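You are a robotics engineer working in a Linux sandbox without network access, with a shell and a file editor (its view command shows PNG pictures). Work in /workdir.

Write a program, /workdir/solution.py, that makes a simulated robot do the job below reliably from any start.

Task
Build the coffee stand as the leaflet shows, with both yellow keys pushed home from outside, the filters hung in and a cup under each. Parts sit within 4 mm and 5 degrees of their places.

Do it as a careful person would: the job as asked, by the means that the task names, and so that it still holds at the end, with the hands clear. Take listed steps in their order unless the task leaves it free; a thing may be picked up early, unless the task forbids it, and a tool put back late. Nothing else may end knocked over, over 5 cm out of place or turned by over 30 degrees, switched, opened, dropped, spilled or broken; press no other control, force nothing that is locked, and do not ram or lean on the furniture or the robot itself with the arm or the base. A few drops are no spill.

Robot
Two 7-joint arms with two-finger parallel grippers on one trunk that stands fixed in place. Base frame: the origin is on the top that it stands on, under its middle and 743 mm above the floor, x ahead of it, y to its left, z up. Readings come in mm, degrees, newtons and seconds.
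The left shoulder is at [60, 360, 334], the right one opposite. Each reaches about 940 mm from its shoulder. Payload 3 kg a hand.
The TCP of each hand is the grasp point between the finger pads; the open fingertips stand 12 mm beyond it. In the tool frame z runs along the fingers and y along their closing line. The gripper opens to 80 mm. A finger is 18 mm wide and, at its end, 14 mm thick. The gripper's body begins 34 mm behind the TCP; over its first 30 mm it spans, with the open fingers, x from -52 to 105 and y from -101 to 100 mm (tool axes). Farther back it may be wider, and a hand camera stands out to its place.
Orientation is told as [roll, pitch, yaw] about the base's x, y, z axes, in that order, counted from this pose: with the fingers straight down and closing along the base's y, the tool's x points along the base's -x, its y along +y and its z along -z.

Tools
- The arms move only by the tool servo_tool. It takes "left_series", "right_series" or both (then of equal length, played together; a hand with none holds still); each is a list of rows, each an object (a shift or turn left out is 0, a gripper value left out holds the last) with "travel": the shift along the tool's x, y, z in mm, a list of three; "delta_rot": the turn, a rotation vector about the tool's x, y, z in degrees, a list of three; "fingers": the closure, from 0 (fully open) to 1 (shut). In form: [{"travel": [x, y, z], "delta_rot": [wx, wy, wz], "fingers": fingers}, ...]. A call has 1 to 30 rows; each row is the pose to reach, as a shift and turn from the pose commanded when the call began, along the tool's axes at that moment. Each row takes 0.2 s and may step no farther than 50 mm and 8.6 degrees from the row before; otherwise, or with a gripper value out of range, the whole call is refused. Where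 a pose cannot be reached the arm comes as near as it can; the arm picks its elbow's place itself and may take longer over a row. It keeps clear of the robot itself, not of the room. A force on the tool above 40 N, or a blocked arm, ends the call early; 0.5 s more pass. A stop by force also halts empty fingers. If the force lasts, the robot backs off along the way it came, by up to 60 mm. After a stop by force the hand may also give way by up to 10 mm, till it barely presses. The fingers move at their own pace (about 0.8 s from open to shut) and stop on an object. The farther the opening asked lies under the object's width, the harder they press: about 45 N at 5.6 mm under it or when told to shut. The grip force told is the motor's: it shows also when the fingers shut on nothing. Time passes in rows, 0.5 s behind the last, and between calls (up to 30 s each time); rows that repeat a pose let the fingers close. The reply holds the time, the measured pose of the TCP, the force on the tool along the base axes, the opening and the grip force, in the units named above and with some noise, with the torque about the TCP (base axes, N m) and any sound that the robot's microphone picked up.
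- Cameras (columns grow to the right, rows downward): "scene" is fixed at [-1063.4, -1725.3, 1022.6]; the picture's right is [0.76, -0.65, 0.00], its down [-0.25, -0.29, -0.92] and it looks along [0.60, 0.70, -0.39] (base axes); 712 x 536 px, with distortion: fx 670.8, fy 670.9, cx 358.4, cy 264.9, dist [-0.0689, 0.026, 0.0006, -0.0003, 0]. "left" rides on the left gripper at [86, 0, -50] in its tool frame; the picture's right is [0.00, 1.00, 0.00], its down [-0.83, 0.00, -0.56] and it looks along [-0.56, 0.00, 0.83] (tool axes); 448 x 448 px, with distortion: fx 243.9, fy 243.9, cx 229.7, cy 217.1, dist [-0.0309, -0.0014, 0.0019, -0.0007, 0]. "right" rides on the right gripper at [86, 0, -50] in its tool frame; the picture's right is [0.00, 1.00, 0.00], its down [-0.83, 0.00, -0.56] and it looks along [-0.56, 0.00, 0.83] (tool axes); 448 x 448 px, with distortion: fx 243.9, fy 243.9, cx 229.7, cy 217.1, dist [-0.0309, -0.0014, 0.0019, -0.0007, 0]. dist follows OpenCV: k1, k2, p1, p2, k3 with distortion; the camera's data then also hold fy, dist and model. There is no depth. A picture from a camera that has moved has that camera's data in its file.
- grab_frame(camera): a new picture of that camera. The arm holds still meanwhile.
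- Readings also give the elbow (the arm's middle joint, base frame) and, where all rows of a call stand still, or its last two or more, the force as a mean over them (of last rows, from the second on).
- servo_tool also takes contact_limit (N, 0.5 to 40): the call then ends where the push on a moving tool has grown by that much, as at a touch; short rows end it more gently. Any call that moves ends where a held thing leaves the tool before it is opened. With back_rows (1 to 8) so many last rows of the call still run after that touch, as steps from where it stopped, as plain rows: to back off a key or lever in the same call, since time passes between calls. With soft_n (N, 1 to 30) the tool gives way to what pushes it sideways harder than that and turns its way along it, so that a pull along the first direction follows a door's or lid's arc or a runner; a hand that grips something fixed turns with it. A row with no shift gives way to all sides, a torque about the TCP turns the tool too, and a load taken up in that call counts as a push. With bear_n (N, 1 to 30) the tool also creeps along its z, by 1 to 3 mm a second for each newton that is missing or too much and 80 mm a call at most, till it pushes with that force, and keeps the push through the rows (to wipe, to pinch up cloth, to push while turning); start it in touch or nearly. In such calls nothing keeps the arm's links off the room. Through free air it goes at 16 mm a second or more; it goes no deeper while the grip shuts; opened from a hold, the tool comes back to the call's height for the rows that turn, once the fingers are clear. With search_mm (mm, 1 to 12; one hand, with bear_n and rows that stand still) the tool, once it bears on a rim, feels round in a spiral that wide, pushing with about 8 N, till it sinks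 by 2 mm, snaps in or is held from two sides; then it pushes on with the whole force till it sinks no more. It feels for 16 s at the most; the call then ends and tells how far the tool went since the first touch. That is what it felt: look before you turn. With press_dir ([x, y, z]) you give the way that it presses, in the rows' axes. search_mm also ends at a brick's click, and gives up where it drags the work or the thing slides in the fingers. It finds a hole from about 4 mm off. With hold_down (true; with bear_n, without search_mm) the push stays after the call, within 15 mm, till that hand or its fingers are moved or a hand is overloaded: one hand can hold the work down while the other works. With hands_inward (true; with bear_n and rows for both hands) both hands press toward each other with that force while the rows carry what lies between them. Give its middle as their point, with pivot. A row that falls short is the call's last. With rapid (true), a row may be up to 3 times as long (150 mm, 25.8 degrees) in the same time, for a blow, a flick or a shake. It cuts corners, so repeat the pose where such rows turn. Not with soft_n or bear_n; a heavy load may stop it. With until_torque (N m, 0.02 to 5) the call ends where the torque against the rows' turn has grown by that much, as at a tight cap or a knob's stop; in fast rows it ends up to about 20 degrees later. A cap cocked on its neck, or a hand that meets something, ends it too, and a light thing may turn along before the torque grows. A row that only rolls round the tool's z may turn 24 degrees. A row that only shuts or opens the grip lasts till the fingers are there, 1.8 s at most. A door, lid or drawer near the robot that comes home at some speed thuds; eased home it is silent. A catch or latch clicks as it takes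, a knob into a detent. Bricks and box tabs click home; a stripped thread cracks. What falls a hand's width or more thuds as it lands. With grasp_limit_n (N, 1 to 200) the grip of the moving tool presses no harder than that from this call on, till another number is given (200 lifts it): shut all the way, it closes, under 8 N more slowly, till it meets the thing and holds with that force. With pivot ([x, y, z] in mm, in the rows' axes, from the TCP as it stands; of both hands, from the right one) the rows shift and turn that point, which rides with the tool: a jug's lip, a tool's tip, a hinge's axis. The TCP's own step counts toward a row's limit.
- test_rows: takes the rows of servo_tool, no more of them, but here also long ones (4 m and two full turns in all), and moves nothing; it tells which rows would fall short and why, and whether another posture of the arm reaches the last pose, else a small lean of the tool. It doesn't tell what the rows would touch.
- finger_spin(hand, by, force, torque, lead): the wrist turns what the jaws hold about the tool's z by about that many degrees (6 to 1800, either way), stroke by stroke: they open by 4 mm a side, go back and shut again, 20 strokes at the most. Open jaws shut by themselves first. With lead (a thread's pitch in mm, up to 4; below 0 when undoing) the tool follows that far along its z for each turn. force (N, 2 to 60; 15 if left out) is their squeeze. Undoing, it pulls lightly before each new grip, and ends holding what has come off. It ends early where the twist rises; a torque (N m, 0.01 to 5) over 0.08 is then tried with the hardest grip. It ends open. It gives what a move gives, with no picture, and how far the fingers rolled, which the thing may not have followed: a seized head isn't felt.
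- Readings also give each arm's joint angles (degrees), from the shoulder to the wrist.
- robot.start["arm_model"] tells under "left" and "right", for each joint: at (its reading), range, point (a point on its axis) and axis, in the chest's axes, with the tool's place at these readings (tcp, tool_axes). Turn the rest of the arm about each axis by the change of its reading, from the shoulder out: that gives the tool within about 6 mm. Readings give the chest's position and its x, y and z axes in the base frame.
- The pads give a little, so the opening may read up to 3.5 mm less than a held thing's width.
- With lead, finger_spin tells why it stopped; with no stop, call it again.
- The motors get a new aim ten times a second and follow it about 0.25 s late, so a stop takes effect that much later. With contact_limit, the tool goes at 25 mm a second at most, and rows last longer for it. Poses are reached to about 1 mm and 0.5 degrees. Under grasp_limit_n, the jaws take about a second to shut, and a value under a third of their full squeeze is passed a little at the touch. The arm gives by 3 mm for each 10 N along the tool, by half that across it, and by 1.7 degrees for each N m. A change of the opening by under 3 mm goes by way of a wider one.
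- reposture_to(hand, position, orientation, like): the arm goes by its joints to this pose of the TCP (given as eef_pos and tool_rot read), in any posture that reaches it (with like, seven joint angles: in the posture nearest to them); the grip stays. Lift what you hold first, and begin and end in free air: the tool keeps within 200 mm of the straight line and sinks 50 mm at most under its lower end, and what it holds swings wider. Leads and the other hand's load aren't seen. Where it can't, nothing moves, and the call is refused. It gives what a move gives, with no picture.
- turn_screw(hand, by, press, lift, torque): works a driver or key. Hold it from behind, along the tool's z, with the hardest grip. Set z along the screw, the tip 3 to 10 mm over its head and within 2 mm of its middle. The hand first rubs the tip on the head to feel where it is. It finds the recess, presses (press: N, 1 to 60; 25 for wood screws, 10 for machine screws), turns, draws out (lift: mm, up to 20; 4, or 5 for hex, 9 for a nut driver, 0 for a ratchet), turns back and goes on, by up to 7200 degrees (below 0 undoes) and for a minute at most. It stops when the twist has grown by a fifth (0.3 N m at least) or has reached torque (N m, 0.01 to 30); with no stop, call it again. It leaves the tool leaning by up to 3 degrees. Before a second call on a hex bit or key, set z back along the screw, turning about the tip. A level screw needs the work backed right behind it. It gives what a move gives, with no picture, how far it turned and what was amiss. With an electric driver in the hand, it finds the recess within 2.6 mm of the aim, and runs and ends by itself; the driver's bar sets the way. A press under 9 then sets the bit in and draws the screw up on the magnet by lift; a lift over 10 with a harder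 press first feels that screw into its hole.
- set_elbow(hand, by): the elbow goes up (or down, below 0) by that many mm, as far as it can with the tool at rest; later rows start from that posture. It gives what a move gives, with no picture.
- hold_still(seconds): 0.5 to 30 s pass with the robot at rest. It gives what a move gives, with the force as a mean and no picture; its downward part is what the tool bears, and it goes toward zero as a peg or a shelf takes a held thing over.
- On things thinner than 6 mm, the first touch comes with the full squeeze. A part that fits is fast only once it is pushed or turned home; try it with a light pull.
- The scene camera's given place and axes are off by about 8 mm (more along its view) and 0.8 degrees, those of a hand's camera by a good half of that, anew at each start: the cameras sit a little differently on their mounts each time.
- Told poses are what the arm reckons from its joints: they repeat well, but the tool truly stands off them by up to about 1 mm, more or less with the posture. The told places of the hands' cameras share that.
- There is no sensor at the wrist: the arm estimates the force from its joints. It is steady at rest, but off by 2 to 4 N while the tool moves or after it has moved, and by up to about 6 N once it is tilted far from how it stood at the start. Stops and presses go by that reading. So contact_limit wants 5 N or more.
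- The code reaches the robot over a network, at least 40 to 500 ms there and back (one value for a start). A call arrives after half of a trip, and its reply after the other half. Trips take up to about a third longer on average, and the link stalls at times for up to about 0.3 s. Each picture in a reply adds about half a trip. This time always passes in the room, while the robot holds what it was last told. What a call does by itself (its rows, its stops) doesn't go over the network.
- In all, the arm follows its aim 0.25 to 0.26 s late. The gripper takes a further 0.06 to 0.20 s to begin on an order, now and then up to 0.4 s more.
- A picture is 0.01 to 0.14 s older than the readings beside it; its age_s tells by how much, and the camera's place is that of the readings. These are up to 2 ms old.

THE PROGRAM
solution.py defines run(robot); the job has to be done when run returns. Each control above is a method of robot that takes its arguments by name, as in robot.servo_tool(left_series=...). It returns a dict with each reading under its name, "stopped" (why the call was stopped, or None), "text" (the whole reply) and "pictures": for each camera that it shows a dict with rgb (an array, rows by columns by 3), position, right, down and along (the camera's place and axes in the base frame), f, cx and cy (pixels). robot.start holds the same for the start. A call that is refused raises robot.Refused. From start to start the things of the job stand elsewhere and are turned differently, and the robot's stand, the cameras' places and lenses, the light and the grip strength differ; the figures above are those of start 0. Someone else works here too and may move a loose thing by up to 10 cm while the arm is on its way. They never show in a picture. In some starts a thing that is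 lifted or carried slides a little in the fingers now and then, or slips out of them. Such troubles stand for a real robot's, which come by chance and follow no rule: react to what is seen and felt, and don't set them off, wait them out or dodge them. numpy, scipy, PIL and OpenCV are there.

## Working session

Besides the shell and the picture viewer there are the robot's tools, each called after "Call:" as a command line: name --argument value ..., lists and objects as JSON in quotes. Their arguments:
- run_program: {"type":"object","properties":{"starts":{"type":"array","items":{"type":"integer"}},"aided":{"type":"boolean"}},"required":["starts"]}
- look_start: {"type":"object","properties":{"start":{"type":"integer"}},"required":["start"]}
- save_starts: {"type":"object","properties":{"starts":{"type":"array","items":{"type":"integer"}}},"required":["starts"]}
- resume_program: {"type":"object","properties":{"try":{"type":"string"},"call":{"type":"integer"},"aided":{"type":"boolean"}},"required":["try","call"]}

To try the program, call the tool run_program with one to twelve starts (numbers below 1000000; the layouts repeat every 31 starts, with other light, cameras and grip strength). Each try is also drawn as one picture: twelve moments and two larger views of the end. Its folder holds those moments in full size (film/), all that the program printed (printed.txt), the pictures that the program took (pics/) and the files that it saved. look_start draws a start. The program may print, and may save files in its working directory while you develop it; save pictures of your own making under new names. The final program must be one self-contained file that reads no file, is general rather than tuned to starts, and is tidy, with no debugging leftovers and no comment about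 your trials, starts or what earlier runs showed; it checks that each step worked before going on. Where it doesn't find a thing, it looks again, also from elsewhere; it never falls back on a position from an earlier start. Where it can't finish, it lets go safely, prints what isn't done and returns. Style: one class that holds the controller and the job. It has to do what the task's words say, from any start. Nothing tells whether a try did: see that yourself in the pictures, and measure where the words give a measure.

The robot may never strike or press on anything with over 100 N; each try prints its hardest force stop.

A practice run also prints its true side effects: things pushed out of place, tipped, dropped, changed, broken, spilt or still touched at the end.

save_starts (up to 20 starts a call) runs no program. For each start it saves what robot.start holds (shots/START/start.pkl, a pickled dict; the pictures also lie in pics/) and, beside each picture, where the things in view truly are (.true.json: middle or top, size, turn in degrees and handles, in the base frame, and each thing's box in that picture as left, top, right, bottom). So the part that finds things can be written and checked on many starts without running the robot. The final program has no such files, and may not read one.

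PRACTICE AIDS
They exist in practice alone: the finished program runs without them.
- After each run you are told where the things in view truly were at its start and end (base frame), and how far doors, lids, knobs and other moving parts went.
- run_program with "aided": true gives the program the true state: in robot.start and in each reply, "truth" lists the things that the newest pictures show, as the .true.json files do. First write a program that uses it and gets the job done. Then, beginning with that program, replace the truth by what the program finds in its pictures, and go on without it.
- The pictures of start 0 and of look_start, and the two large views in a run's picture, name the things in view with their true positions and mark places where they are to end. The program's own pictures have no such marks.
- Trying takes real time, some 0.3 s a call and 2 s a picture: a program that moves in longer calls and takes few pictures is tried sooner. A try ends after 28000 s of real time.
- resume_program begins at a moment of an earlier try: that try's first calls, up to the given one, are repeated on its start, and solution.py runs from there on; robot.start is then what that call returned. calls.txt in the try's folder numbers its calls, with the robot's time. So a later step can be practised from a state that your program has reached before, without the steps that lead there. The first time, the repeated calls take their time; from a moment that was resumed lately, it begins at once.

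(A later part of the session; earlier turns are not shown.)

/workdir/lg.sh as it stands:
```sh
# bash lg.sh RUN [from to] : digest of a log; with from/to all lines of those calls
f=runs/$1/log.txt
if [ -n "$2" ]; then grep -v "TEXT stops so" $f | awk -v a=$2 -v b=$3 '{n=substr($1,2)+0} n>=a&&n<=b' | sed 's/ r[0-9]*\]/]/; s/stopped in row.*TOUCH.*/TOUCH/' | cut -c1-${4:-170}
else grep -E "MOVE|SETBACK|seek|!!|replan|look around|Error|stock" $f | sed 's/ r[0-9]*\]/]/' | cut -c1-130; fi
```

```bash
cd /workdir; bash lg.sh 021_start58 400 610 200 | grep -v 'repos\|CHECKP' | cut -c1-230 | tail -130
```

```text
[503 1050s]   look r
[504 1053s]   servo r  [  -9.2 -737.8   98.3] F [-2.5  0.7 -1.6] op 30.4 
[505 1053s]   look r
[506 1055s]   servo r  [  11.4 -698.1  102.9] F [-3.6  0.   0.6] op 30.4 
[506 1055s] confirm filter 0.69 761 [2.9 0.7]
[507 1056s]   servo r  [  26.9 -701.    57.5] F [-0.8  0.4  0.2] op 30.4 
[508 1059s]   servo r contac=7 [  40.4 -703.6   21.1] F [-0.9  0.4 -1.2] op 30.4 
[509 1061s]   servo r  [  40.4 -703.6   21.2] F [-1.4  1.2 -1.9] op 12.5 
[510 1062s]   servo r contac=25 [  40.4 -703.4   30.8] F [-2.2  0.  -1.8] op 12.5 
[511 1064s]   servo r  [  40.  -703.1  129.1] F [-1.   0.3 -0.9] op 12.5 
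[517 1076s]   look r
[517 1076s] confirm filter 0.5 457 [4.7 1.9]
[517 1076s] stand [('ba', 0.0, 0), ('bo', 0.0, 0)] [0. 0.] 0.0
[518 1078s]   servo r  [ 289.2 -190.8  349. ] F [-1.7  0.  -2. ] op 12.5 
[519 1080s]   servo r  [ 289.1 -192.4  283.9] F [-1.5  1.4 -0.5] op 12.5 
[520 1080s]   look r
[520 1080s] confirm filter 0.45 451 [4.9 1.5]
[520 1080s] !! in-hand search 0.45 [0. 0.]
[520 1080s] stand [('ba', 0.0, 0), ('bo', 0.0, 4)] [0. 0.] 0.0
[521 1083s]   servo r  [ 289.3 -191.1  284. ] F [-1.4  1.5 -1.8] op 12.5 
[522 1087s]   servo r contac=6 [ 288.1 -190.9  232.8] F [-3.5  0.5 -0.8] op 12.5 TOUCH
[522 1087s] sink short [0 0] 8.88
[523 1088s]   servo r  [ 288.9 -191.3  237.8] F [-1.4  0.4 -2.1] op 12.5 
[524 1089s]   servo r  [ 288.4 -189.2  237.5] F [-2.   0.  -2.3] op 12.5 
[525 1091s]   servo r contac=6 [ 289.3 -189.4  226.7] F [-4.3 -0.1 -3.2] op 12.5 TOUCH
[525 1091s] sink short [2.2 0. ] 2.79
[526 1093s]   servo r  [ 288.9 -189.1  226.9] F [-3.1  0.  -1.7] op 29.6 
[527 1094s]   servo r  [ 279.1 -169.3  237.6] F [-1.5 -0.5 -0.2] op 29.6 
[528 1096s]   servo r  [ 255.7 -116.5  267.9] F [-2.5 -0.7 -1. ] op 29.6 
[529 1096s]   look r
[529 1096s] stand [('ba', 0.0, 0), ('bo', 0.72, 97)] [0.7 0. ] 0.1
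[529 1096s] confirm filter 0.58 349 [1.1 0.2]
[529 1096s] sits filter True 1.2 0.2
[529 1096s]     truth [([331.0, -174.0, 179.0], -154.0, 0), ([329.0, -54.0, 179.0], 168.0, 0)] [([359.0, -110.0, 15.0], -90.0)] mine [([325.5, -57.8, 178.6], -180), ([329.8, -174.4, 178.7], -155)]
[529 1096s] set filter True [0. 0.]
[529 1096s]     truth [([331.0, -174.0, 179.0], -154.0, 0), ([329.0, -54.0, 179.0], 168.0, 0)] [([359.0, -110.0, 15.0], -90.0)] mine [([325.5, -57.8, 178.6], -180), ([329.1, -175.7, 178.6], -155)]
[529 1096s] MOVE filter left to -1 True [ 358.9 -161.6  214. ] cost 1.1 w 13.5
[537 1117s]   look l
[538 1120s]   servo l  [ 247.2 -141.3  301.7] F [-0.1 -2.7  0.8] op 30.4 
[539 1120s]   look l
[540 1122s]   servo l  [ 266.9 -180.2  313.3] F [-1.8 -0.7 -0.3] op 30.4 
[540 1122s] confirm filter 0.77 419 [1.8 1.2]
[541 1124s]   servo l  [ 271.4 -192.   261.7] F [-1.2 -0.7  0.9] op 30.4 
[542 1126s]   servo l contac=7 [ 275.6 -199.9  223.9] F [-1.  -1.5  0.9] op 30.4 
[543 1128s]   servo l  [ 275.9 -199.7  224. ] F [-0.9 -1.6  0.6] op 12.2 
[544 1129s]   servo l contac=25 [ 276.9 -199.4  234.4] F [-0.9 -1.2 -0.1] op 12.2 
[545 1132s]   servo l  [ 275.1 -199.4  331.4] F [-0.2 -1.3 -1.1] op 12.2 
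[547 1134s]   look l
[547 1134s] confirm filter 0.56 371 [0.7 0.7]
[547 1134s] stand [('ba', 0.0, 0), ('bo', 0.37, 10)] [0.2 0. ] 0.0
[548 1135s]   servo l  [ 266.7 -161.2  349.5] F [-0.6 -1.9  0.2] op 12.2 
[549 1138s]   servo l  [ 266.7 -162.   285.9] F [-1.  -2.7  1.9] op 12.2 
[550 1138s]   look l
[550 1138s] confirm filter 0.55 369 [0.4 1.1]
[550 1138s] stand [('ba', 0.0, 0), ('bo', 0.53, 24)] [0.6 0. ] 0.0
[551 1140s]   servo l  [ 266.8 -162.   285.7] F [-1.6 -2.1  1.9] op 12.2 
[552 1143s]   servo l contac=6 [ 267.4 -160.9  224.2] F [-1.4 -2.2  1.8] op 12.2 TOUCH
[552 1143s] sink short [0 0] -0.73
[553 1145s]   servo l  [ 267.5 -160.8  224.1] F [-0.2 -1.6  0.3] op 30.4 
[554 1146s]   servo l  [ 267.3 -154.   248. ] F [-1.3 -2.1 -0.4] op 30.4 
[555 1148s]   servo l  [ 266.1 -137.6  311.3] F [-1.2 -1.6 -1.3] op 30.4 
[556 1148s]   look l
[556 1148s] stand [('ba', 0.0, 0), ('bo', 0.71, 79)] [0.8 0.1] 0.0
[556 1148s] confirm filter 0.79 208 [2.  2.6]
[556 1148s] sits filter True 2.2 2.6
[556 1148s]     truth [([329.0, -162.0, 179.0], -180.0, 0), ([329.0, -54.0, 179.0], 168.0, 0)] [([359.0, -110.0, 15.0], -90.0)] mine [([325.5, -57.8, 178.6], -180), ([326.8, -162.9, 176.9], -180)]
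[556 1148s] set filter True [0. 0.]
[556 1148s]     truth [([329.0, -162.0, 179.0], -180.0, 0), ([329.0, -54.0, 179.0], 168.0, 0)] [([359.0, -110.0, 15.0], -90.0)] mine [([325.5, -57.8, 178.6], -180), ([326.0, -161.8, 178.6], -180)]
[556 1148s] MOVE rack right to None True [ 332.9 -437.2   -0. ] cost 2.0 w 38
[560 1158s]   servo r  [  95.3 -763.2  459.6] F [-0.7  1.7  0.1] op 59.5 
[563 1162s]   look r
[563 1162s] confirm rack 0.88 291 [0.3 0.1]
[564 1165s]   servo r  [ 421.8 -600.6  122.5] F [-3.   1.3 -1.7] op 59.5 
[565 1168s]   servo r contac=7 [ 394.8 -588.3   96.3] F [-1.9  2.5 -0.3] op 59.5 
[566 1170s]   servo r  [ 395.2 -588.4   96.1] F [-1.5  2.  -0.4] op 35.9 
[567 1171s]   servo r  [ 395.3 -588.2  105.2] F [-1.3  1.1 -4.4] op 35.9 
[568 1176s]   servo r  [ 364.2 -512.9  104.4] F [-3.   1.6 -4.3] op 35.9 
[569 1181s]   servo r  [ 332.7 -436.8  105.6] F [-0.7 -0.6 -1.9] op 35.9 
[570 1182s]   servo r contac=12 [ 332.8 -437.7   96. ] F [-0.1  1.3 -0.3] op 35.9 
[571 1184s]   servo r  [ 333.2 -437.    94.7] F [ 0.2 -0.5  0.7] op 59.8 
[572 1186s]   servo r  [ 332.2 -456.2  110.8] F [-0.1  0.6 -0.1] op 59.8 
[573 1187s]   servo r  [ 328.7 -506.6  154.1] F [-3.5  1.6 -2.6] op 59.8 
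[574 1189s]   servo r  [ 328.8 -506.3  153.8] F [-3.5  1.  -2.4] op 79.8 
[578 1196s]   look r
[580 1199s]   look r
[583 1204s]   look r
[583 1204s] confirm rack 0.94 581 [0.9 0. ]
[583 1204s] seek rack True [ 333.  -436.8   50. ] [ 0. -0.  1.] 0.94 False
[583 1204s]     truth [([333.0, -437.0, 50.0], -93.0, 0)] [([359.0, -110.0, 15.0], -90.0)] mine [([333.0, -436.8, 50.0], 177)]
[585 1207s]   look r
[587 1210s]   look r
[590 1214s]   look r
[594 1224s]   servo l  [ 94.4 763.1 459.4] F [-0.8 -0.2 -0.4] op 80.1 
[598 1233s]   look l
[598 1233s] stand [('ba', 0.68, 117), ('bo', 0.82, 672)] [ 0.4 -0.1] 0.2
[598 1233s] confirm board 0.82 670 [2.2 0.3]
[598 1233s] sits board True 2.2 0.3
[598 1233s]     truth [([360.0, -110.0, 207.0], -90.0, 0)] [([359.0, -110.0, 15.0], -90.0)] mine [([360.0, -109.9, 205.0], -90)]
[598 1233s] stand [('ba', 0.68, 117), ('bo', 0.82, 672)] [ 0.4 -0.1] 0.2
[598 1233s] confirm cup 0.55 36 [8.8 7.4]
[598 1233s] sits cup True 5.6 7.4
[598 1233s]     truth [([348.0, -58.0, 56.0], 180.0, 0), ([348.0, -162.0, 56.0], -180.0, 0)] [([359.0, -110.0, 15.0], -90.0)] mine [([348.1, -53.9, 59.9], -177), ([348.5, -161.7, 55.9], -180)]
[598 1233s] stand [('ba', 0.68, 117), ('bo', 0.82, 672)] [ 0.4 -0.1] 0.2
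[598 1233s] confirm cup 0.52 39 [2.  3.3]
[598 1233s] sits cup True 0.9 3.3
[598 1233s]     truth [([348.0, -58.0, 56.0], 180.0, 0), ([348.0, -162.0, 56.0], -180.0, 0)] [([359.0, -110.0, 15.0], -90.0)] mine [([348.1, -57.7, 55.9], -180), ([349.3, -162.3, 55.5], -180)]
[598 1233s] stand [('ba', 0.68, 117), ('bo', 0.82, 672)] [ 0.4 -0.1] 0.2
[598 1233s] confirm upright 0.69 204 [2.2 0.5]
[598 1233s] sits upright True 1.6 0.5
[598 1233s]     truth [([359.0, 15.0, 124.0], -90.0, 0), ([359.0, -235.0, 124.0], -90.0, 0)] [([359.0, -110.0, 15.0], -90.0)] mine [([360.1, 15.5, 125.0], -118), ([359.3, -234.6, 124.0], -173)]
[598 1233s] stand [('ba', 0.68, 117), ('bo', 0.82, 672)] [ 0.4 -0.1] 0.2
[598 1233s] confirm upright 0.69 168 [2.2 0.8]
[598 1233s] sits upright True 1.8 0.8
[598 1233s]     truth [([359.0, 15.0, 124.0], -90.0, 0), ([359.0, -235.0, 124.0], -90.0, 0)] [([359.0, -110.0, 15.0], -90.0)] mine [([358.2, 15.4, 124.0], -173), ([359.5, -233.4, 125.3], -139)]
[598 1233s] stand [('ba', 0.68, 117), ('bo', 0.82, 672)] [ 0.4 -0.1] 0.2
[598 1233s] confirm filter 0.6 750 [3.3 0.7]
[598 1233s] sits filter True 3.1 0.7
[598 1233s]     truth [([329.0, -162.0, 179.0], -180.0, 0), ([329.0, -54.0, 179.0], 168.0, 0)] [([359.0, -110.0, 15.0], -90.0)] mine [([327.8, -60.1, 179.7], 179), ([326.0, -161.8, 178.6], -180)]
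[598 1233s] stand [('ba', 0.68, 117), ('bo', 0.82, 672)] [ 0.4 -0.1] 0.2
[598 1233s] confirm key 0.83 140 [1.1 0.3]
[598 1233s] sits key True 1.1 0.3
[598 1233s]     truth [([360.0, 15.0, 225.0], 90.0, 0), ([360.0, -235.0, 225.0], -90.0, 0)] [([359.0, -110.0, 15.0], -90.0)] mine [([360.1, -234.3, 224.5], 90), ([358.2, 15.4, 225.0], -90)]
[598 1233s] stand [('ba', 0.68, 117), ('bo', 0.82, 672)] [ 0.4 -0.1] 0.2
[598 1233s] confirm key 0.84 173 [1.2 1.1]
[598 1233s] sits key True 1.2 1.1
[598 1233s]     truth [([360.0, 15.0, 225.0], 90.0, 0), ([360.0, -235.0, 225.0], -90.0, 0)] [([359.0, -110.0, 15.0], -90.0)] mine [([359.3, -234.6, 225.0], 90), ([359.9, 14.9, 224.5], -90)]
[598 1233s] stand [('ba', 0.68, 117), ('bo', 0.82, 672)] [ 0.4 -0.1] 0.2
[598 1233s] confirm filter 0.73 710 [2.1 1.4]
[598 1233s] sits filter True 2.7 1.4
[598 1233s]     truth [([329.0, -162.0, 179.0], -180.0, 0), ([329.0, -54.0, 179.0], 168.0, 0)] [([359.0, -110.0, 15.0], -90.0)] mine [([325.5, -57.8, 178.6], -180), ([328.8, -161.0, 178.9], -180)]
```

View /workdir/runs/021_start58/film.png

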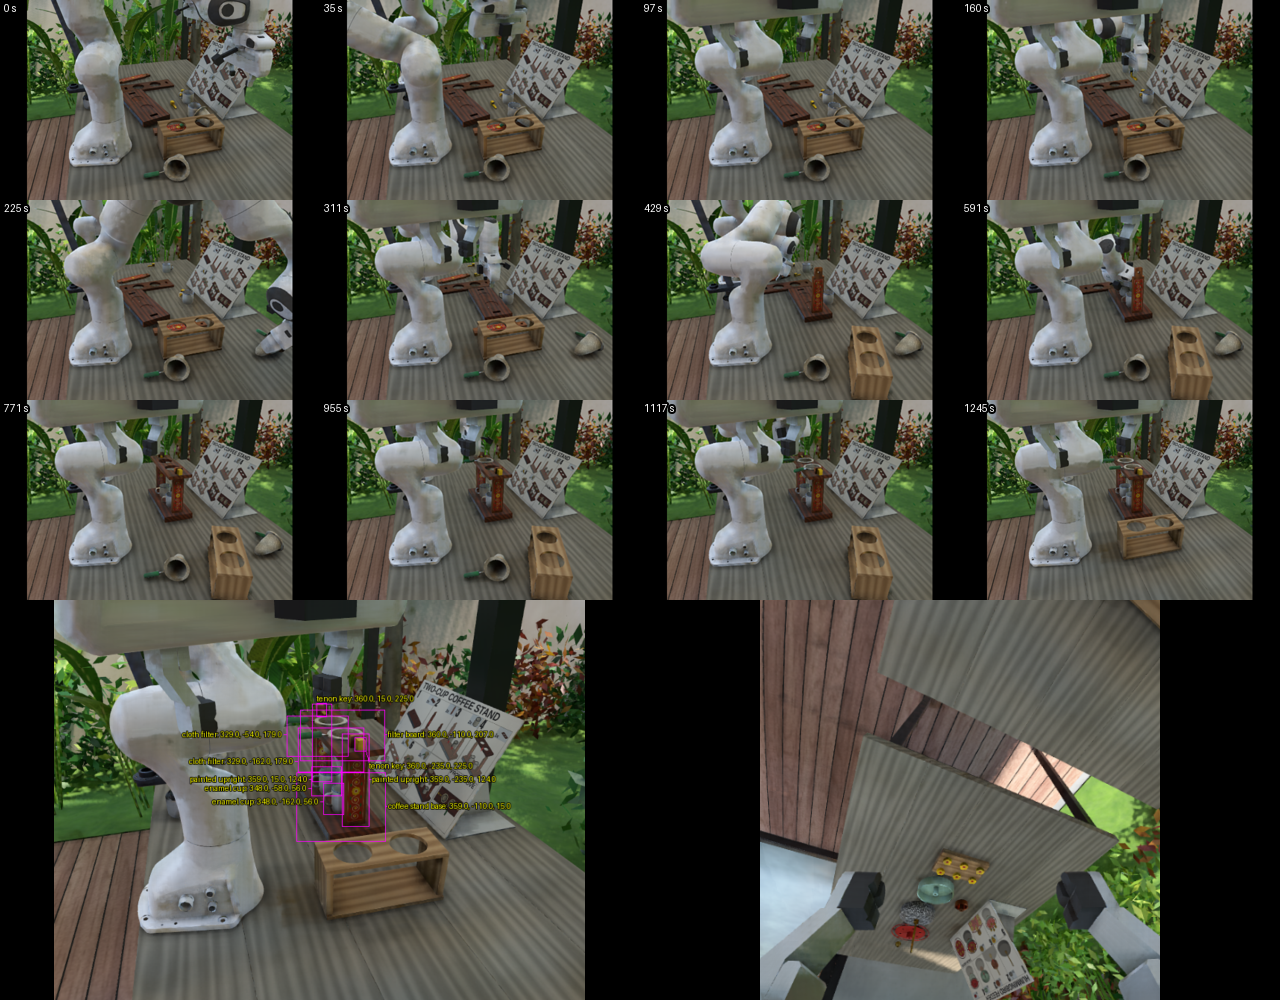

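```bash
cd /workdir; bash lg.sh 021_start58 395 500 200 | grep -v 'repos\|CHECKP' | cut -c1-230 | head -110
```

```text
[395 812s]   servo l  [359.2  24.7 328. ] F [-1.2 -1.7 -1.1] op 68.1 
[395 812s] MOVE filter right to -1 False [ 358.9 -161.6  214. ] cost 5.9 w 13.5
[399 836s]   servo r  [  95.9 -763.3  459.2] F [-2.5 -0.1 -1.1] op 30.4 
[402 840s]   look r
[403 842s]   servo r  [ 583.6 -433.2   97.2] F [-2.   1.4 -1.2] op 30.4 
[404 842s]   look r
[405 844s]   servo r  [ 629.4 -436.2   96.8] F [-1.5  0.7 -1.7] op 30.4 
[405 844s] confirm filter 0.78 769 [2.8 7.7]
[405 844s] replan
[405 844s] MOVE filter right to -1 False [ 358.9 -161.6  214. ] cost 4.7 w 13.5
[407 860s]   look r
[408 862s]   servo r  [ 680.2 -443.3   99.6] F [-1.7  1.8 -1.3] op 30.4 
[409 862s]   look r
[410 864s]   servo r  [ 636.4 -442.5  104.4] F [-0.9  0.4  0.5] op 30.4 
[410 864s] confirm filter 0.67 735 [0.4 0.5]
[411 866s]   servo r  [ 631.1 -459.2   57.6] F [-3.2  0.8 -0.7] op 30.4 
[412 868s]   servo r contac=7 [ 625.9 -473.3   20.7] F [-3.2  2.1 -1.5] op 30.4 
[413 870s]   servo r  [ 625.8 -472.9   20.7] F [-3.5  2.  -1.7] op 12.5 
[414 871s]   servo r contac=25 [ 625.5 -472.7   30.2] F [-1.7  0.9 -1.8] op 12.5 
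[415 874s]   servo r  [ 625.9 -472.4  128.6] F [-1.9  0.5 -1.5] op 12.5 
[420 882s]   look r
[420 882s] confirm filter 0.54 439 [2.7 1.9]
[420 882s] stand [('ba', 0.0, 0), ('bo', 0.0, 0)] [0. 0.] 0.0
[421 884s]   servo r  [ 434.9 -158.8  348.9] F [-2.8 -0.4 -0.2] op 12.5 
[422 886s]   servo r  [ 435.  -157.9  284.4] F [-2.8  1.2 -0.1] op 12.5 
[423 886s]   look r
[423 886s] confirm filter 0.53 421 [3.6 1.8]
[423 886s] stand [('ba', 0.0, 0), ('bo', 0.0, 7)] [-0. -0.] 0.0
[424 888s]   servo r  [ 435.  -158.   283.9] F [-1.9  0.5 -1.9] op 12.5 
[425 892s]   servo r contac=6 [ 434.9 -158.8  224. ] F [-3.  -0.1  0.1] op 12.5 TOUCH
[425 892s] sink short [0 0] 0.12
[426 894s]   servo r  [ 434.8 -158.8  223.9] F [-3.4 -0.4 -2.1] op 29.6 
[427 896s]   servo r  [ 435.3 -136.5  234.9] F [-1.4  0.3 -2.3] op 29.6 
[428 897s]   servo r  [434.4 -78.7 264. ] F [-1.8 -0.4 -2.5] op 29.6 
[429 897s]   look r
[429 897s] stand [('ba', 0.35, 8), ('bo', 0.74, 168)] [ 0.5 -0.8] 0.2
[429 897s] confirm filter 0.68 353 [0.5 0.2]
[429 897s] sits filter True 0.5 0.2
[429 897s]     truth [([224.0, -525.0, 17.0], 158.0, 72), ([391.0, -163.0, 179.0], -1.0, 0)] [([359.0, -110.0, 15.0], -90.0)] mine [([392.0, -162.2, 179.1], 0), ([224.2, -524.1, 17.5], 157)]
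[429 897s] set filter True [0. 0.]
[429 897s]     truth [([224.0, -525.0, 17.0], 158.0, 72), ([391.0, -163.0, 179.0], -1.0, 0)] [([359.0, -110.0, 15.0], -90.0)] mine [([391.9, -161.5, 178.7], 0), ([224.2, -524.1, 17.5], 157)]
[429 897s] MOVE filter left to 1 True [358.5 -57.6 214. ] cost 0.6 w 13.5
[433 909s]   servo l  [ 94.4 763.1 459.8] F [ 0.2 -1.  -0.4] op 29.9 
[437 918s]   look l
[438 920s]   servo l  [ 434.9 -194.7  320.6] F [-0.3 -0.7  0. ] op 29.9 
[439 920s]   look l
[440 922s]   servo l  [ 434.1 -150.4  315. ] F [-1.9 -1.7 -0.9] op 29.9 
[440 922s] confirm filter 0.77 520 [1.4 1.8]
[441 924s]   servo l  [ 436.1 -159.7  264.2] F [-0.5 -1.8  0.2] op 29.9 
[442 927s]   servo l contac=7 [ 435.1 -163.1  223.5] F [-2.3 -2.1  0.5] op 29.9 
[443 928s]   servo l  [ 435.2 -163.   223.8] F [-2.2 -2.3  0.2] op 12.5 
[444 930s]   servo l contac=25 [ 434.9 -163.4  234.4] F [-1.6 -1.6 -1.8] op 12.5 
[445 932s]   servo l  [ 435.3 -162.9  331.1] F [-0.6  0.2 -0.6] op 12.5 
[449 940s]   look l
[449 940s] confirm filter 0.45 461 [1.8 5.9]
[449 940s] !! in-hand search 0.45 [0. 0.]
[449 940s] stand [('ba', 0.0, 9), ('bo', 0.0, 0)] [ 0. -0.] 0.0
[450 943s]   servo l  [282.6 -58.4 351. ] F [-0.6 -1.9 -0.8] op 12.5 
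[451 945s]   servo l  [282.4 -58.7 285.4] F [-2.  -2.3  0.8] op 12.5 
[452 945s]   look l
[452 945s] confirm filter 0.46 469 [1.9 5.6]
[452 945s] !! in-hand search 0.46 [0. 0.]
[452 945s] stand [('ba', 0.0, 0), ('bo', 0.63, 30)] [ 0.3 -0.4] 0.0
[453 948s]   servo l  [282.3 -58.7 285.2] F [-2.  -2.1  0.6] op 12.5 
[454 952s]   servo l contac=6 [283.  -58.6 224. ] F [-1.1 -0.7  5. ] op 12.5 
[454 952s] sink short [0 0] -1.38
[455 953s]   servo l  [283.5 -57.5 222. ] F [-0.4 -2.2  1.1] op 30.4 
[456 955s]   servo l  [283.  -61.1 246.6] F [-0.6 -0.7 -1.4] op 30.4 
[457 957s]   servo l  [282.5 -68.9 313.5] F [-0.3 -2.  -2.1] op 30.4 
[458 957s]   look l
[458 957s] stand [('ba', 0.16, 12), ('bo', 0.84, 124)] [ 0.9 -0.1] 0.2
[458 957s] confirm filter 0.79 252 [0.7 3.5]
[458 957s] sits filter True 2.5 3.5
[458 957s]     truth [([224.0, -525.0, 17.0], 158.0, 72), ([327.0, -58.0, 179.0], -179.0, 0)] [([359.0, -110.0, 15.0], -90.0)] mine [([326.2, -55.3, 178.2], 180), ([224.2, -524.1, 17.5], 157)]
[458 957s] set filter True [0. 0.]
[458 957s]     truth [([224.0, -525.0, 17.0], 158.0, 72), ([327.0, -58.0, 179.0], -179.0, 0)] [([359.0, -110.0, 15.0], -90.0)] mine [([325.5, -57.8, 178.6], -180), ([224.2, -524.1, 17.5], 157)]
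[458 957s] MOVE filter right to None False [ 190.2 -728.4   37.5] cost 12.0 w 13.5
[462 971s]   servo r  [  95.4 -762.6  459.1] F [-0.4  0.5 -1.5] op 27.8 
[464 974s]   look r
[465 976s]   servo r  [ 150.5 -594.8  123. ] F [-0.5 -0.4 -0.1] op 27.8 
[466 976s]   look r
[467 978s]   servo r  [ 185.9 -619.   104.8] F [-1.5 -0.8  0.1] op 27.8 
[467 978s] confirm filter 0.69 705 [1.2 1.1]
[468 980s]   servo r  [ 197.3 -580.6   78.7] F [-2.   0.2  0.5] op 27.8 
[469 983s]   servo r contac=7 [ 207.5 -549.6   55. ] F [-0.8  0.8 -1.1] op 27.8 
[470 984s]   servo r  [ 207.4 -550.3   55.6] F [-1.4  1.2  1.9] op 13.8 
[471 986s]   servo r contac=25 [ 207.2 -549.8   65.2] F [-1.   0.  -0.3] op 13.8 
[472 988s]   servo r  [ 208.  -549.9  163.7] F [-2.6  0.1  0.1] op 13.8 
[474 990s]   look r
[474 990s] confirm filter 0.85 322 [4.4 7.7]
[475 992s]   servo r  [ 160.3 -727.6  140. ] F [-2.5  0.1 -0.5] op 13.8 
[476 994s]   servo r  [ 161.4 -726.6   76. ] F [-0.1  1.2 -0.1] op 13.8 
[477 996s]   servo r contac=6 [ 161.3 -726.9   62.4] F [-1.2  0.7 -1.6] op 13.8 TOUCH
[477 996s] down short 12.32
[478 998s]   servo r  [ 160.7 -727.1   75.1] F [-1.8  1.4 -1.1] op 13.8 
[479 1000s]   servo r  [ 158.4 -724.   142.1] F [-2.5  1.6 -1.6] op 13.8 
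[479 1000s] SETBACK holding something is in the way of the filter
[481 1005s]   look r
[481 1005s] confirm filter 0.78 317 [0.4 7.7]
[482 1008s]   servo r  [ 111.5 -683.   161.4] F [-1.3  0.8 -0.5] op 13.8 
[483 1010s]   servo r  [ 110.5 -683.4   96.6] F [-0.6  0.6 -0.5] op 13.8 
[484 1012s]   servo r contac=6 [ 110.8 -682.9   73.3] F [-0.6  0.5  1.1] op 13.5 TOUCH
[484 1012s] down short 1.71
[485 1013s]   servo r  [ 110.7 -682.8   73.2] F [-0.9  1.3 -0.5] op 27.6 
[486 1015s]   servo r  [ 106.8 -698.3   92.6] F [-0.4  2.8 -1.4] op 27.6 
[487 1016s]   servo r  [  97.9 -737.6  143.6] F [-0.8  1.3 -0.8] op 27.6 
[488 1016s]   look r
[488 1016s] confirm filter 0.26 341 [10.3  9.5]
[488 1016s] set filter False [19.5 18.2]
[488 1016s]     truth [([103.0, -692.0, 17.0], 150.0, 72), ([327.0, -58.0, 179.0], -179.0, 0)] [([359.0, -110.0, 15.0], -90.0)] mine [([325.5, -57.8, 178.6], -180), ([115.3, -670.3, 15.6], 157)]
```

```bash
cd /workdir; cat src/30_fit.py
```

```text
    # ------------------------------------------------------------------------- pictures

    def tool(self, hand):
        return pose(self.state[hand + '_eef_pos']) @ turn('xyz', *self.state[hand + '_tool_rot']) @ DOWN

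    def make_view(self, hand, picture):
        rgb = np.ascontiguousarray(picture['rgb'])
        shade = cv2.cvtColor(rgb.astype(np.float32), cv2.COLOR_RGB2YCrCb) * np.float32([1, 2.5, 2.5])
        shade *= 100 / max(float(np.median(shade[:280, :, 0])), 30)
        return Record(hand=hand, tool=self.tool(hand), opening=self.state[hand + '_opening'], rgb=rgb,
                      shade=cv2.GaussianBlur(shade, (0, 0), 0.6), wobble=np.zeros(6), free=None, colours=None,
                      focal=np.array([picture['f'], picture.get('fy', picture['f'])]),
                      centre=np.array([picture['cx'], picture['cy']]),
                      lens=np.array(picture.get('dist', np.zeros(5)), float))

    def camera(self, view):
        return view.tool @ self.mount[view.hand] @ twist(view.wobble)

    @staticmethod
    def pixels(view, local):
        """Where points, given in the camera's frame, show in the picture."""
        x, y = np.clip(local[:, :2] / np.maximum(local[:, 2:], 1), -2, 2).T
        k1, k2, p1, p2, k3 = view.lens
        square = x * x + y * y
        scale = 1 + square * (k1 + square * (k2 + square * k3))
        bent = np.c_[x * scale + 2 * p1 * x * y + p2 * (square + 2 * x * x),
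                     y * scale + 2 * p2 * x * y + p1 * (square + 2 * y * y)]
        return np.where(local[:, 2:] > 1, bent * view.focal + view.centre, -1e4)

    def project(self, view, points):
        return self.pixels(view, carry(inverse(self.camera(view)), points))

    def rays(self, view, pixels):
        matrix = np.r_[np.c_[np.diag(view.focal), view.centre], [[0, 0, 1]]]
        flat = cv2.undistortPoints(np.array(pixels, float).reshape(-1, 1, 2), matrix, view.lens)[:, 0]
        return unit(np.c_[flat, np.ones(len(flat))]) @ self.camera(view)[:3, :3].T

    @staticmethod
    def sample(image, pixels):
        """The picture's values at pixels of any array shape."""
        flat = pixels.reshape(-1, 2).astype(np.float32)
        grid = np.resize(flat, (len(flat) // 1024 + 1, 1024, 2))
        values = cv2.remap(image, grid, None, cv2.INTER_LINEAR)
        return values.reshape(-1, *image.shape[2:])[:len(flat)].reshape(*pixels.shape[:-1], *image.shape[2:])

    def in_picture(self, view, pixels):
        """Which pixels lie within the picture and clear of the gripper."""
        if view.free is None:
            view.free = np.zeros(view.rgb.shape[:2], np.uint8)
            view.free[4:-4, 4:-4] = 1
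            body, _, _, _, *fingers = hand_solids(view.opening)
            pieces = [corners(box((-20, y, -50), (20, y + 30, -33))) for y in range(-105, 105, 30)]
            pieces += [np.r_[corners(a), corners(b)] for a, b in zip(fingers, fingers[1:])
                       if a.frame[1, 3] * b.frame[1, 3] > 0]
            for piece in pieces:
                spots = self.pixels(view, carry(inverse(self.mount[view.hand]), piece))
                hull = cv2.convexHull(spots.round().astype(np.int32))
                cv2.fillConvexPoly(view.free, hull, 0)
                cv2.polylines(view.free, [hull], True, 0, 9)
        column, row = np.clip(pixels.round().astype(int), 0, np.array(view.free.shape[::-1]) - 1).T
        return view.free[row, column] > 0

    def in_sight(self, view, points, things):
        """Which points are neither out of the picture nor behind one of the things."""
        seen = self.in_picture(view, self.project(view, points))
        rays = self.camera(view)[:3, 3] - points[seen]
        steps = np.r_[1.5, 3, 5, 7, np.arange(10, 60, 4), np.arange(60, 330, 7)]
        within = steps < np.linalg.norm(rays, axis=1)[:, None] - 10
        probes = points[seen][:, None] + unit(rays)[:, None] * steps[:, None]
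        hit = np.zeros(within.shape, bool)
        limit = np.broadcast_to(np.where(steps < 10, -0.4, np.where(steps < 60, 0.0, 1.5)), within.shape)
        hit[within] = distance_to(things, probes[within], 2.0) < limit[within]
        seen[seen] = ~hit.any(1)
        return seen

    # -------------------------------------------------------------- fitting shapes to edges

    def visible_edges(self, thing, view, others):
        """A thing's edge points and directions, in its own frame, a few pixels apart in a view."""
        eye = carry(inverse(thing.pose), self.camera(view)[:3, 3])
        points, directions = outline(SHAPES[thing.kind], eye)
        spacing = 0.5 * view.focal[0] / np.linalg.norm(points - eye, axis=1)
        apart = 5 if thing.kind in ('base', 'board', 'rack', 'leaflet') else 3
        keep = np.diff(np.cumsum(spacing) // apart, prepend=0) > 0
        points, directions = points[keep], directions[keep]
        lengthwise = np.abs((unit(points - eye) * directions).sum(1)) > 0.93
        seen = self.in_sight(view, carry(thing.pose, points), [thing] + others) & ~lengthwise
        return points[seen], directions[seen]

    def edge_profiles(self, view, local, directions, reach):
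        """The picture's slope across each modelled edge, and how a shift in space moves that edge."""
        spots = self.pixels(view, local)
        along = unit(self.pixels(view, local + 0.5 * directions) - spots)
        across = along[:, ::-1] * [1, -1]
        steps = np.arange(-reach - 1, reach + 1.01, 0.5)
        grid = (spots[:, None, None] + steps[:, None, None] * across[:, None, None]
                + np.array([-1.2, 0, 1.2])[:, None] * along[:, None, None])
        profile = self.sample(view.shade, grid).mean(2)
        gradient = np.c_[across, -(across * local[:, :2]).sum(1) / local[:, 2]] * view.focal[0] / local[:, 2:]
        return np.linalg.norm(profile[:, 2:] - profile[:, :-2], axis=2), gradient

    def match_edges(self, view, local, directions, reach):
        """How far across each modelled edge the picture's edge lies, with weight and gradient."""
        slope, gradient = self.edge_profiles(view, local, directions, reach)
        before, middle, after = slope[:, :-2], slope[:, 1:-1], slope[:, 2:]
        steps = np.arange(-reach, reach + 0.01, 0.5)
        peaks = (middle >= after) & (middle > before)
        best = np.arange(len(local)), np.argmax(peaks * middle * np.exp(-0.5 * (steps / reach) ** 2), 1)
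        bend = np.maximum(2 * middle[best] - before[best] - after[best], 1e-6)
        error = np.where(peaks[best], steps[best[1]] + 0.25 * (after[best] - before[best]) / bend, 0)
        return error, peaks[best] * ramp(middle[best], 2, 10), gradient

    def pivot(self, thing):
        """The frame in which a thing's freedom is told: the tool that holds it, else its middle."""
        holder = self.holder(thing)
        return self.tool(holder) if holder else pose(carry(thing.pose, SHAPES[thing.kind].points.mean(0)))

    def holder(self, thing):
        return next((hand for hand in HANDS if self.held[hand] is thing), None)

    @staticmethod
    def leverage(pivot, camera, local, gradient):
        """How shifts and turns in the pivot's frame move edges that are given in a camera's frame."""
        between = inverse(pivot) @ camera
        push = gradient @ between[:3, :3].T
        return np.c_[push, np.cross(carry(between, local), push)]

    def snap(self, thing, views, freedom, spread):
        """Tries many small moves of a thing, some `spread` mm wide, and makes the one that fits best."""
        body, pivot, reach, profiles, rows = SHAPES[thing.kind], self.pivot(thing), 14, [], []
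        for view in views:
            points, directions = self.visible_edges(thing, view, self.besides(thing))
            if len(points):
                camera = self.camera(view)
                seen_at = inverse(camera) @ thing.pose
                local = carry(seen_at, points)
                slope, gradient = self.edge_profiles(view, local, directions @ seen_at[:3, :3].T, reach)
                peaks = (slope[:, 1:-1] >= slope[:, 2:]) & (slope[:, 1:-1] > slope[:, :-2])
                profiles.append(peaks * ramp(slope[:, 1:-1], 2, 16))
                rows.append(self.leverage(pivot, camera, local, gradient))
        if not rows:
            return
        profiles, rows = np.vstack(profiles).astype(np.float32), np.vstack(rows)
        scale = freedom * np.repeat([1, 1 / np.linalg.norm(body.points.std(0))], 3)
        chance, best = np.random.default_rng(0), np.zeros((1, 6))
        for share, blur in ((0.6, 2.5), (0.35, 2), (0.2, 1.5), (0.1, 1.5), (0.05, 1.5)):
            smooth = cv2.GaussianBlur(profiles, (13, 1), blur)
            smooth[:, [0, -1]] = 0
            steps = np.r_[best, best[chance.integers(len(best), size=600)]
                          + chance.normal(0, share * spread, (600, 6)) * scale]
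            columns = np.clip(2 * (steps @ rows.T + reach) + 0.5, 0, 4 * reach).astype(int)
            best = steps[np.argsort(-smooth[np.arange(len(rows)), columns].sum(1))[:8]]
        thing.pose = pivot @ twist(best[0]) @ inverse(pivot) @ thing.pose

    def refit(self, thing, views, freedom, spread=8):
        """Finds a thing's exact pose from a rough one."""
        self.snap(thing, views, freedom, spread)
        self.snap(thing, views, freedom, spread / 2)
        self.fit([thing], views, freedom, (2, 2, 2))

    def besides(self, *things):
        return [other for other in self.things if all(other is not thing for thing in things)]

    def fit(self, things, views, freedom=FLAT, reaches=(6, 4, 3, 2, 2), joined=False, calibrate=False, pads=False):
        """Moves the things till their edges lie on those in the views, and rates the result.

        `freedom` tells, from 0 to 1, how free each shift and turn is; `joined` things move as one.
        With `calibrate`, the cameras' mounts are fitted too; the finger `pads` may serve as marks on the tool.
        """
        count = len(things)
        total = 6 * (count + 2 + len(views))
        stiffness = np.r_[np.tile(np.repeat([0.02, 5.0], 3) / (freedom + 1e-6) ** 2, count),
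                          np.tile([0.01] * 3 + [1e4] * 3 if calibrate else [1e12] * 6, 2),
                          np.tile([3.0] * 3 + [4e5] * 3 if len(views) > 1 else [1e12] * 6, len(views))]
        slots = [0] * count if joined else list(range(count))
        pivots, gone = [self.pivot(things[slot]) for slot in slots], np.zeros(total)
        for stage, reach in enumerate(reaches):
            if stage % 3 == 0:
                edges = {(i, k): self.visible_edges(thing, view, self.besides(thing))
                         for i, view in enumerate(views) for k, thing in enumerate(things)}
            normal, pull, tally = np.diag(stiffness), -stiffness * gone, np.zeros((count, 2))
            for i, view in enumerate(views):
                camera = self.camera(view)
                mount_at = 6 * (count + HANDS.index(view.hand)) + np.arange(6)
                targets = [(k, inverse(camera) @ thing.pose, *edges[i, k]) for k, thing in enumerate(things)]
                if pads:
                    targets.append((None, inverse(self.mount[view.hand]), *pad_edges(view.opening)[:2]))
                for k, seen_at, points, directions in targets:
                    if not len(points):
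                        continue
                    local = carry(seen_at, points)
                    error, strength, gradient = self.match_edges(view, local, directions @ seen_at[:3, :3].T, reach)
                    weight = strength / (1 + (error / (0.15 + reach / 4)) ** 2)
                    rows, at = -np.c_[gradient, np.cross(local, gradient)], mount_at
                    if k is not None:
                        rows = np.c_[rows, rows, self.leverage(pivots[k], camera, local, gradient)]
                        at = np.r_[at, 6 * (count + 2 + i) + np.arange(6), 6 * slots[k] + np.arange(6)]
                        tally[k] += (strength * (np.abs(error) < np.maximum(1, 220 / local[:, 2]))).sum(), len(error)
                    normal[np.ix_(at, at)] += rows.T @ (rows * weight[:, None])
                    pull[at] += rows.T @ (weight * error)
            steps = np.linalg.solve(normal, pull).reshape(-1, 6)
            gone += steps.ravel()
            for thing, pivot, step, (matched, seen) in zip(things, pivots, steps[slots], tally):
                thing.pose = pivot @ twist(step) @ inverse(pivot) @ thing.pose
                thing.match, thing.seen = matched / (seen + 15), seen
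            for hand, step in zip(HANDS, steps[count:]):
                self.mount[hand] = self.mount[hand] @ twist(step * calibrate)
            for view, step in zip(views, steps[count + 2:]):
                view.wobble = view.wobble + step
        for view in views:
            view.wobble = np.zeros(6)

    def find_pads(self, hand, views, spread):
        """Shifts a camera on its hand, by `spread` at most, till the finger pads show where they are."""
        dark = np.log(np.median([cv2.GaussianBlur(v.rgb.max(2), (0, 0), 1) for v in views], axis=0) + 5)
        points, _, away = pad_edges(views[0].opening)
        outside, inside = (carry(inverse(self.mount[hand]), points + s * away) for s in (1.2, -1.2))
        grid = lattice(*[np.linspace(-far, far, 21) for far in (spread, spread, 1.5 * spread)])
        off, on = (self.sample(dark.astype(np.float32), self.pixels(views[0], (side - grid[:, None]).reshape(-1, 3)))
                   .reshape(len(grid), -1) for side in (outside, inside))
        self.mount[hand] = self.mount[hand] @ pose(grid[np.argmax(np.clip(off - on, -0.5, 0.5).mean(1))])
```

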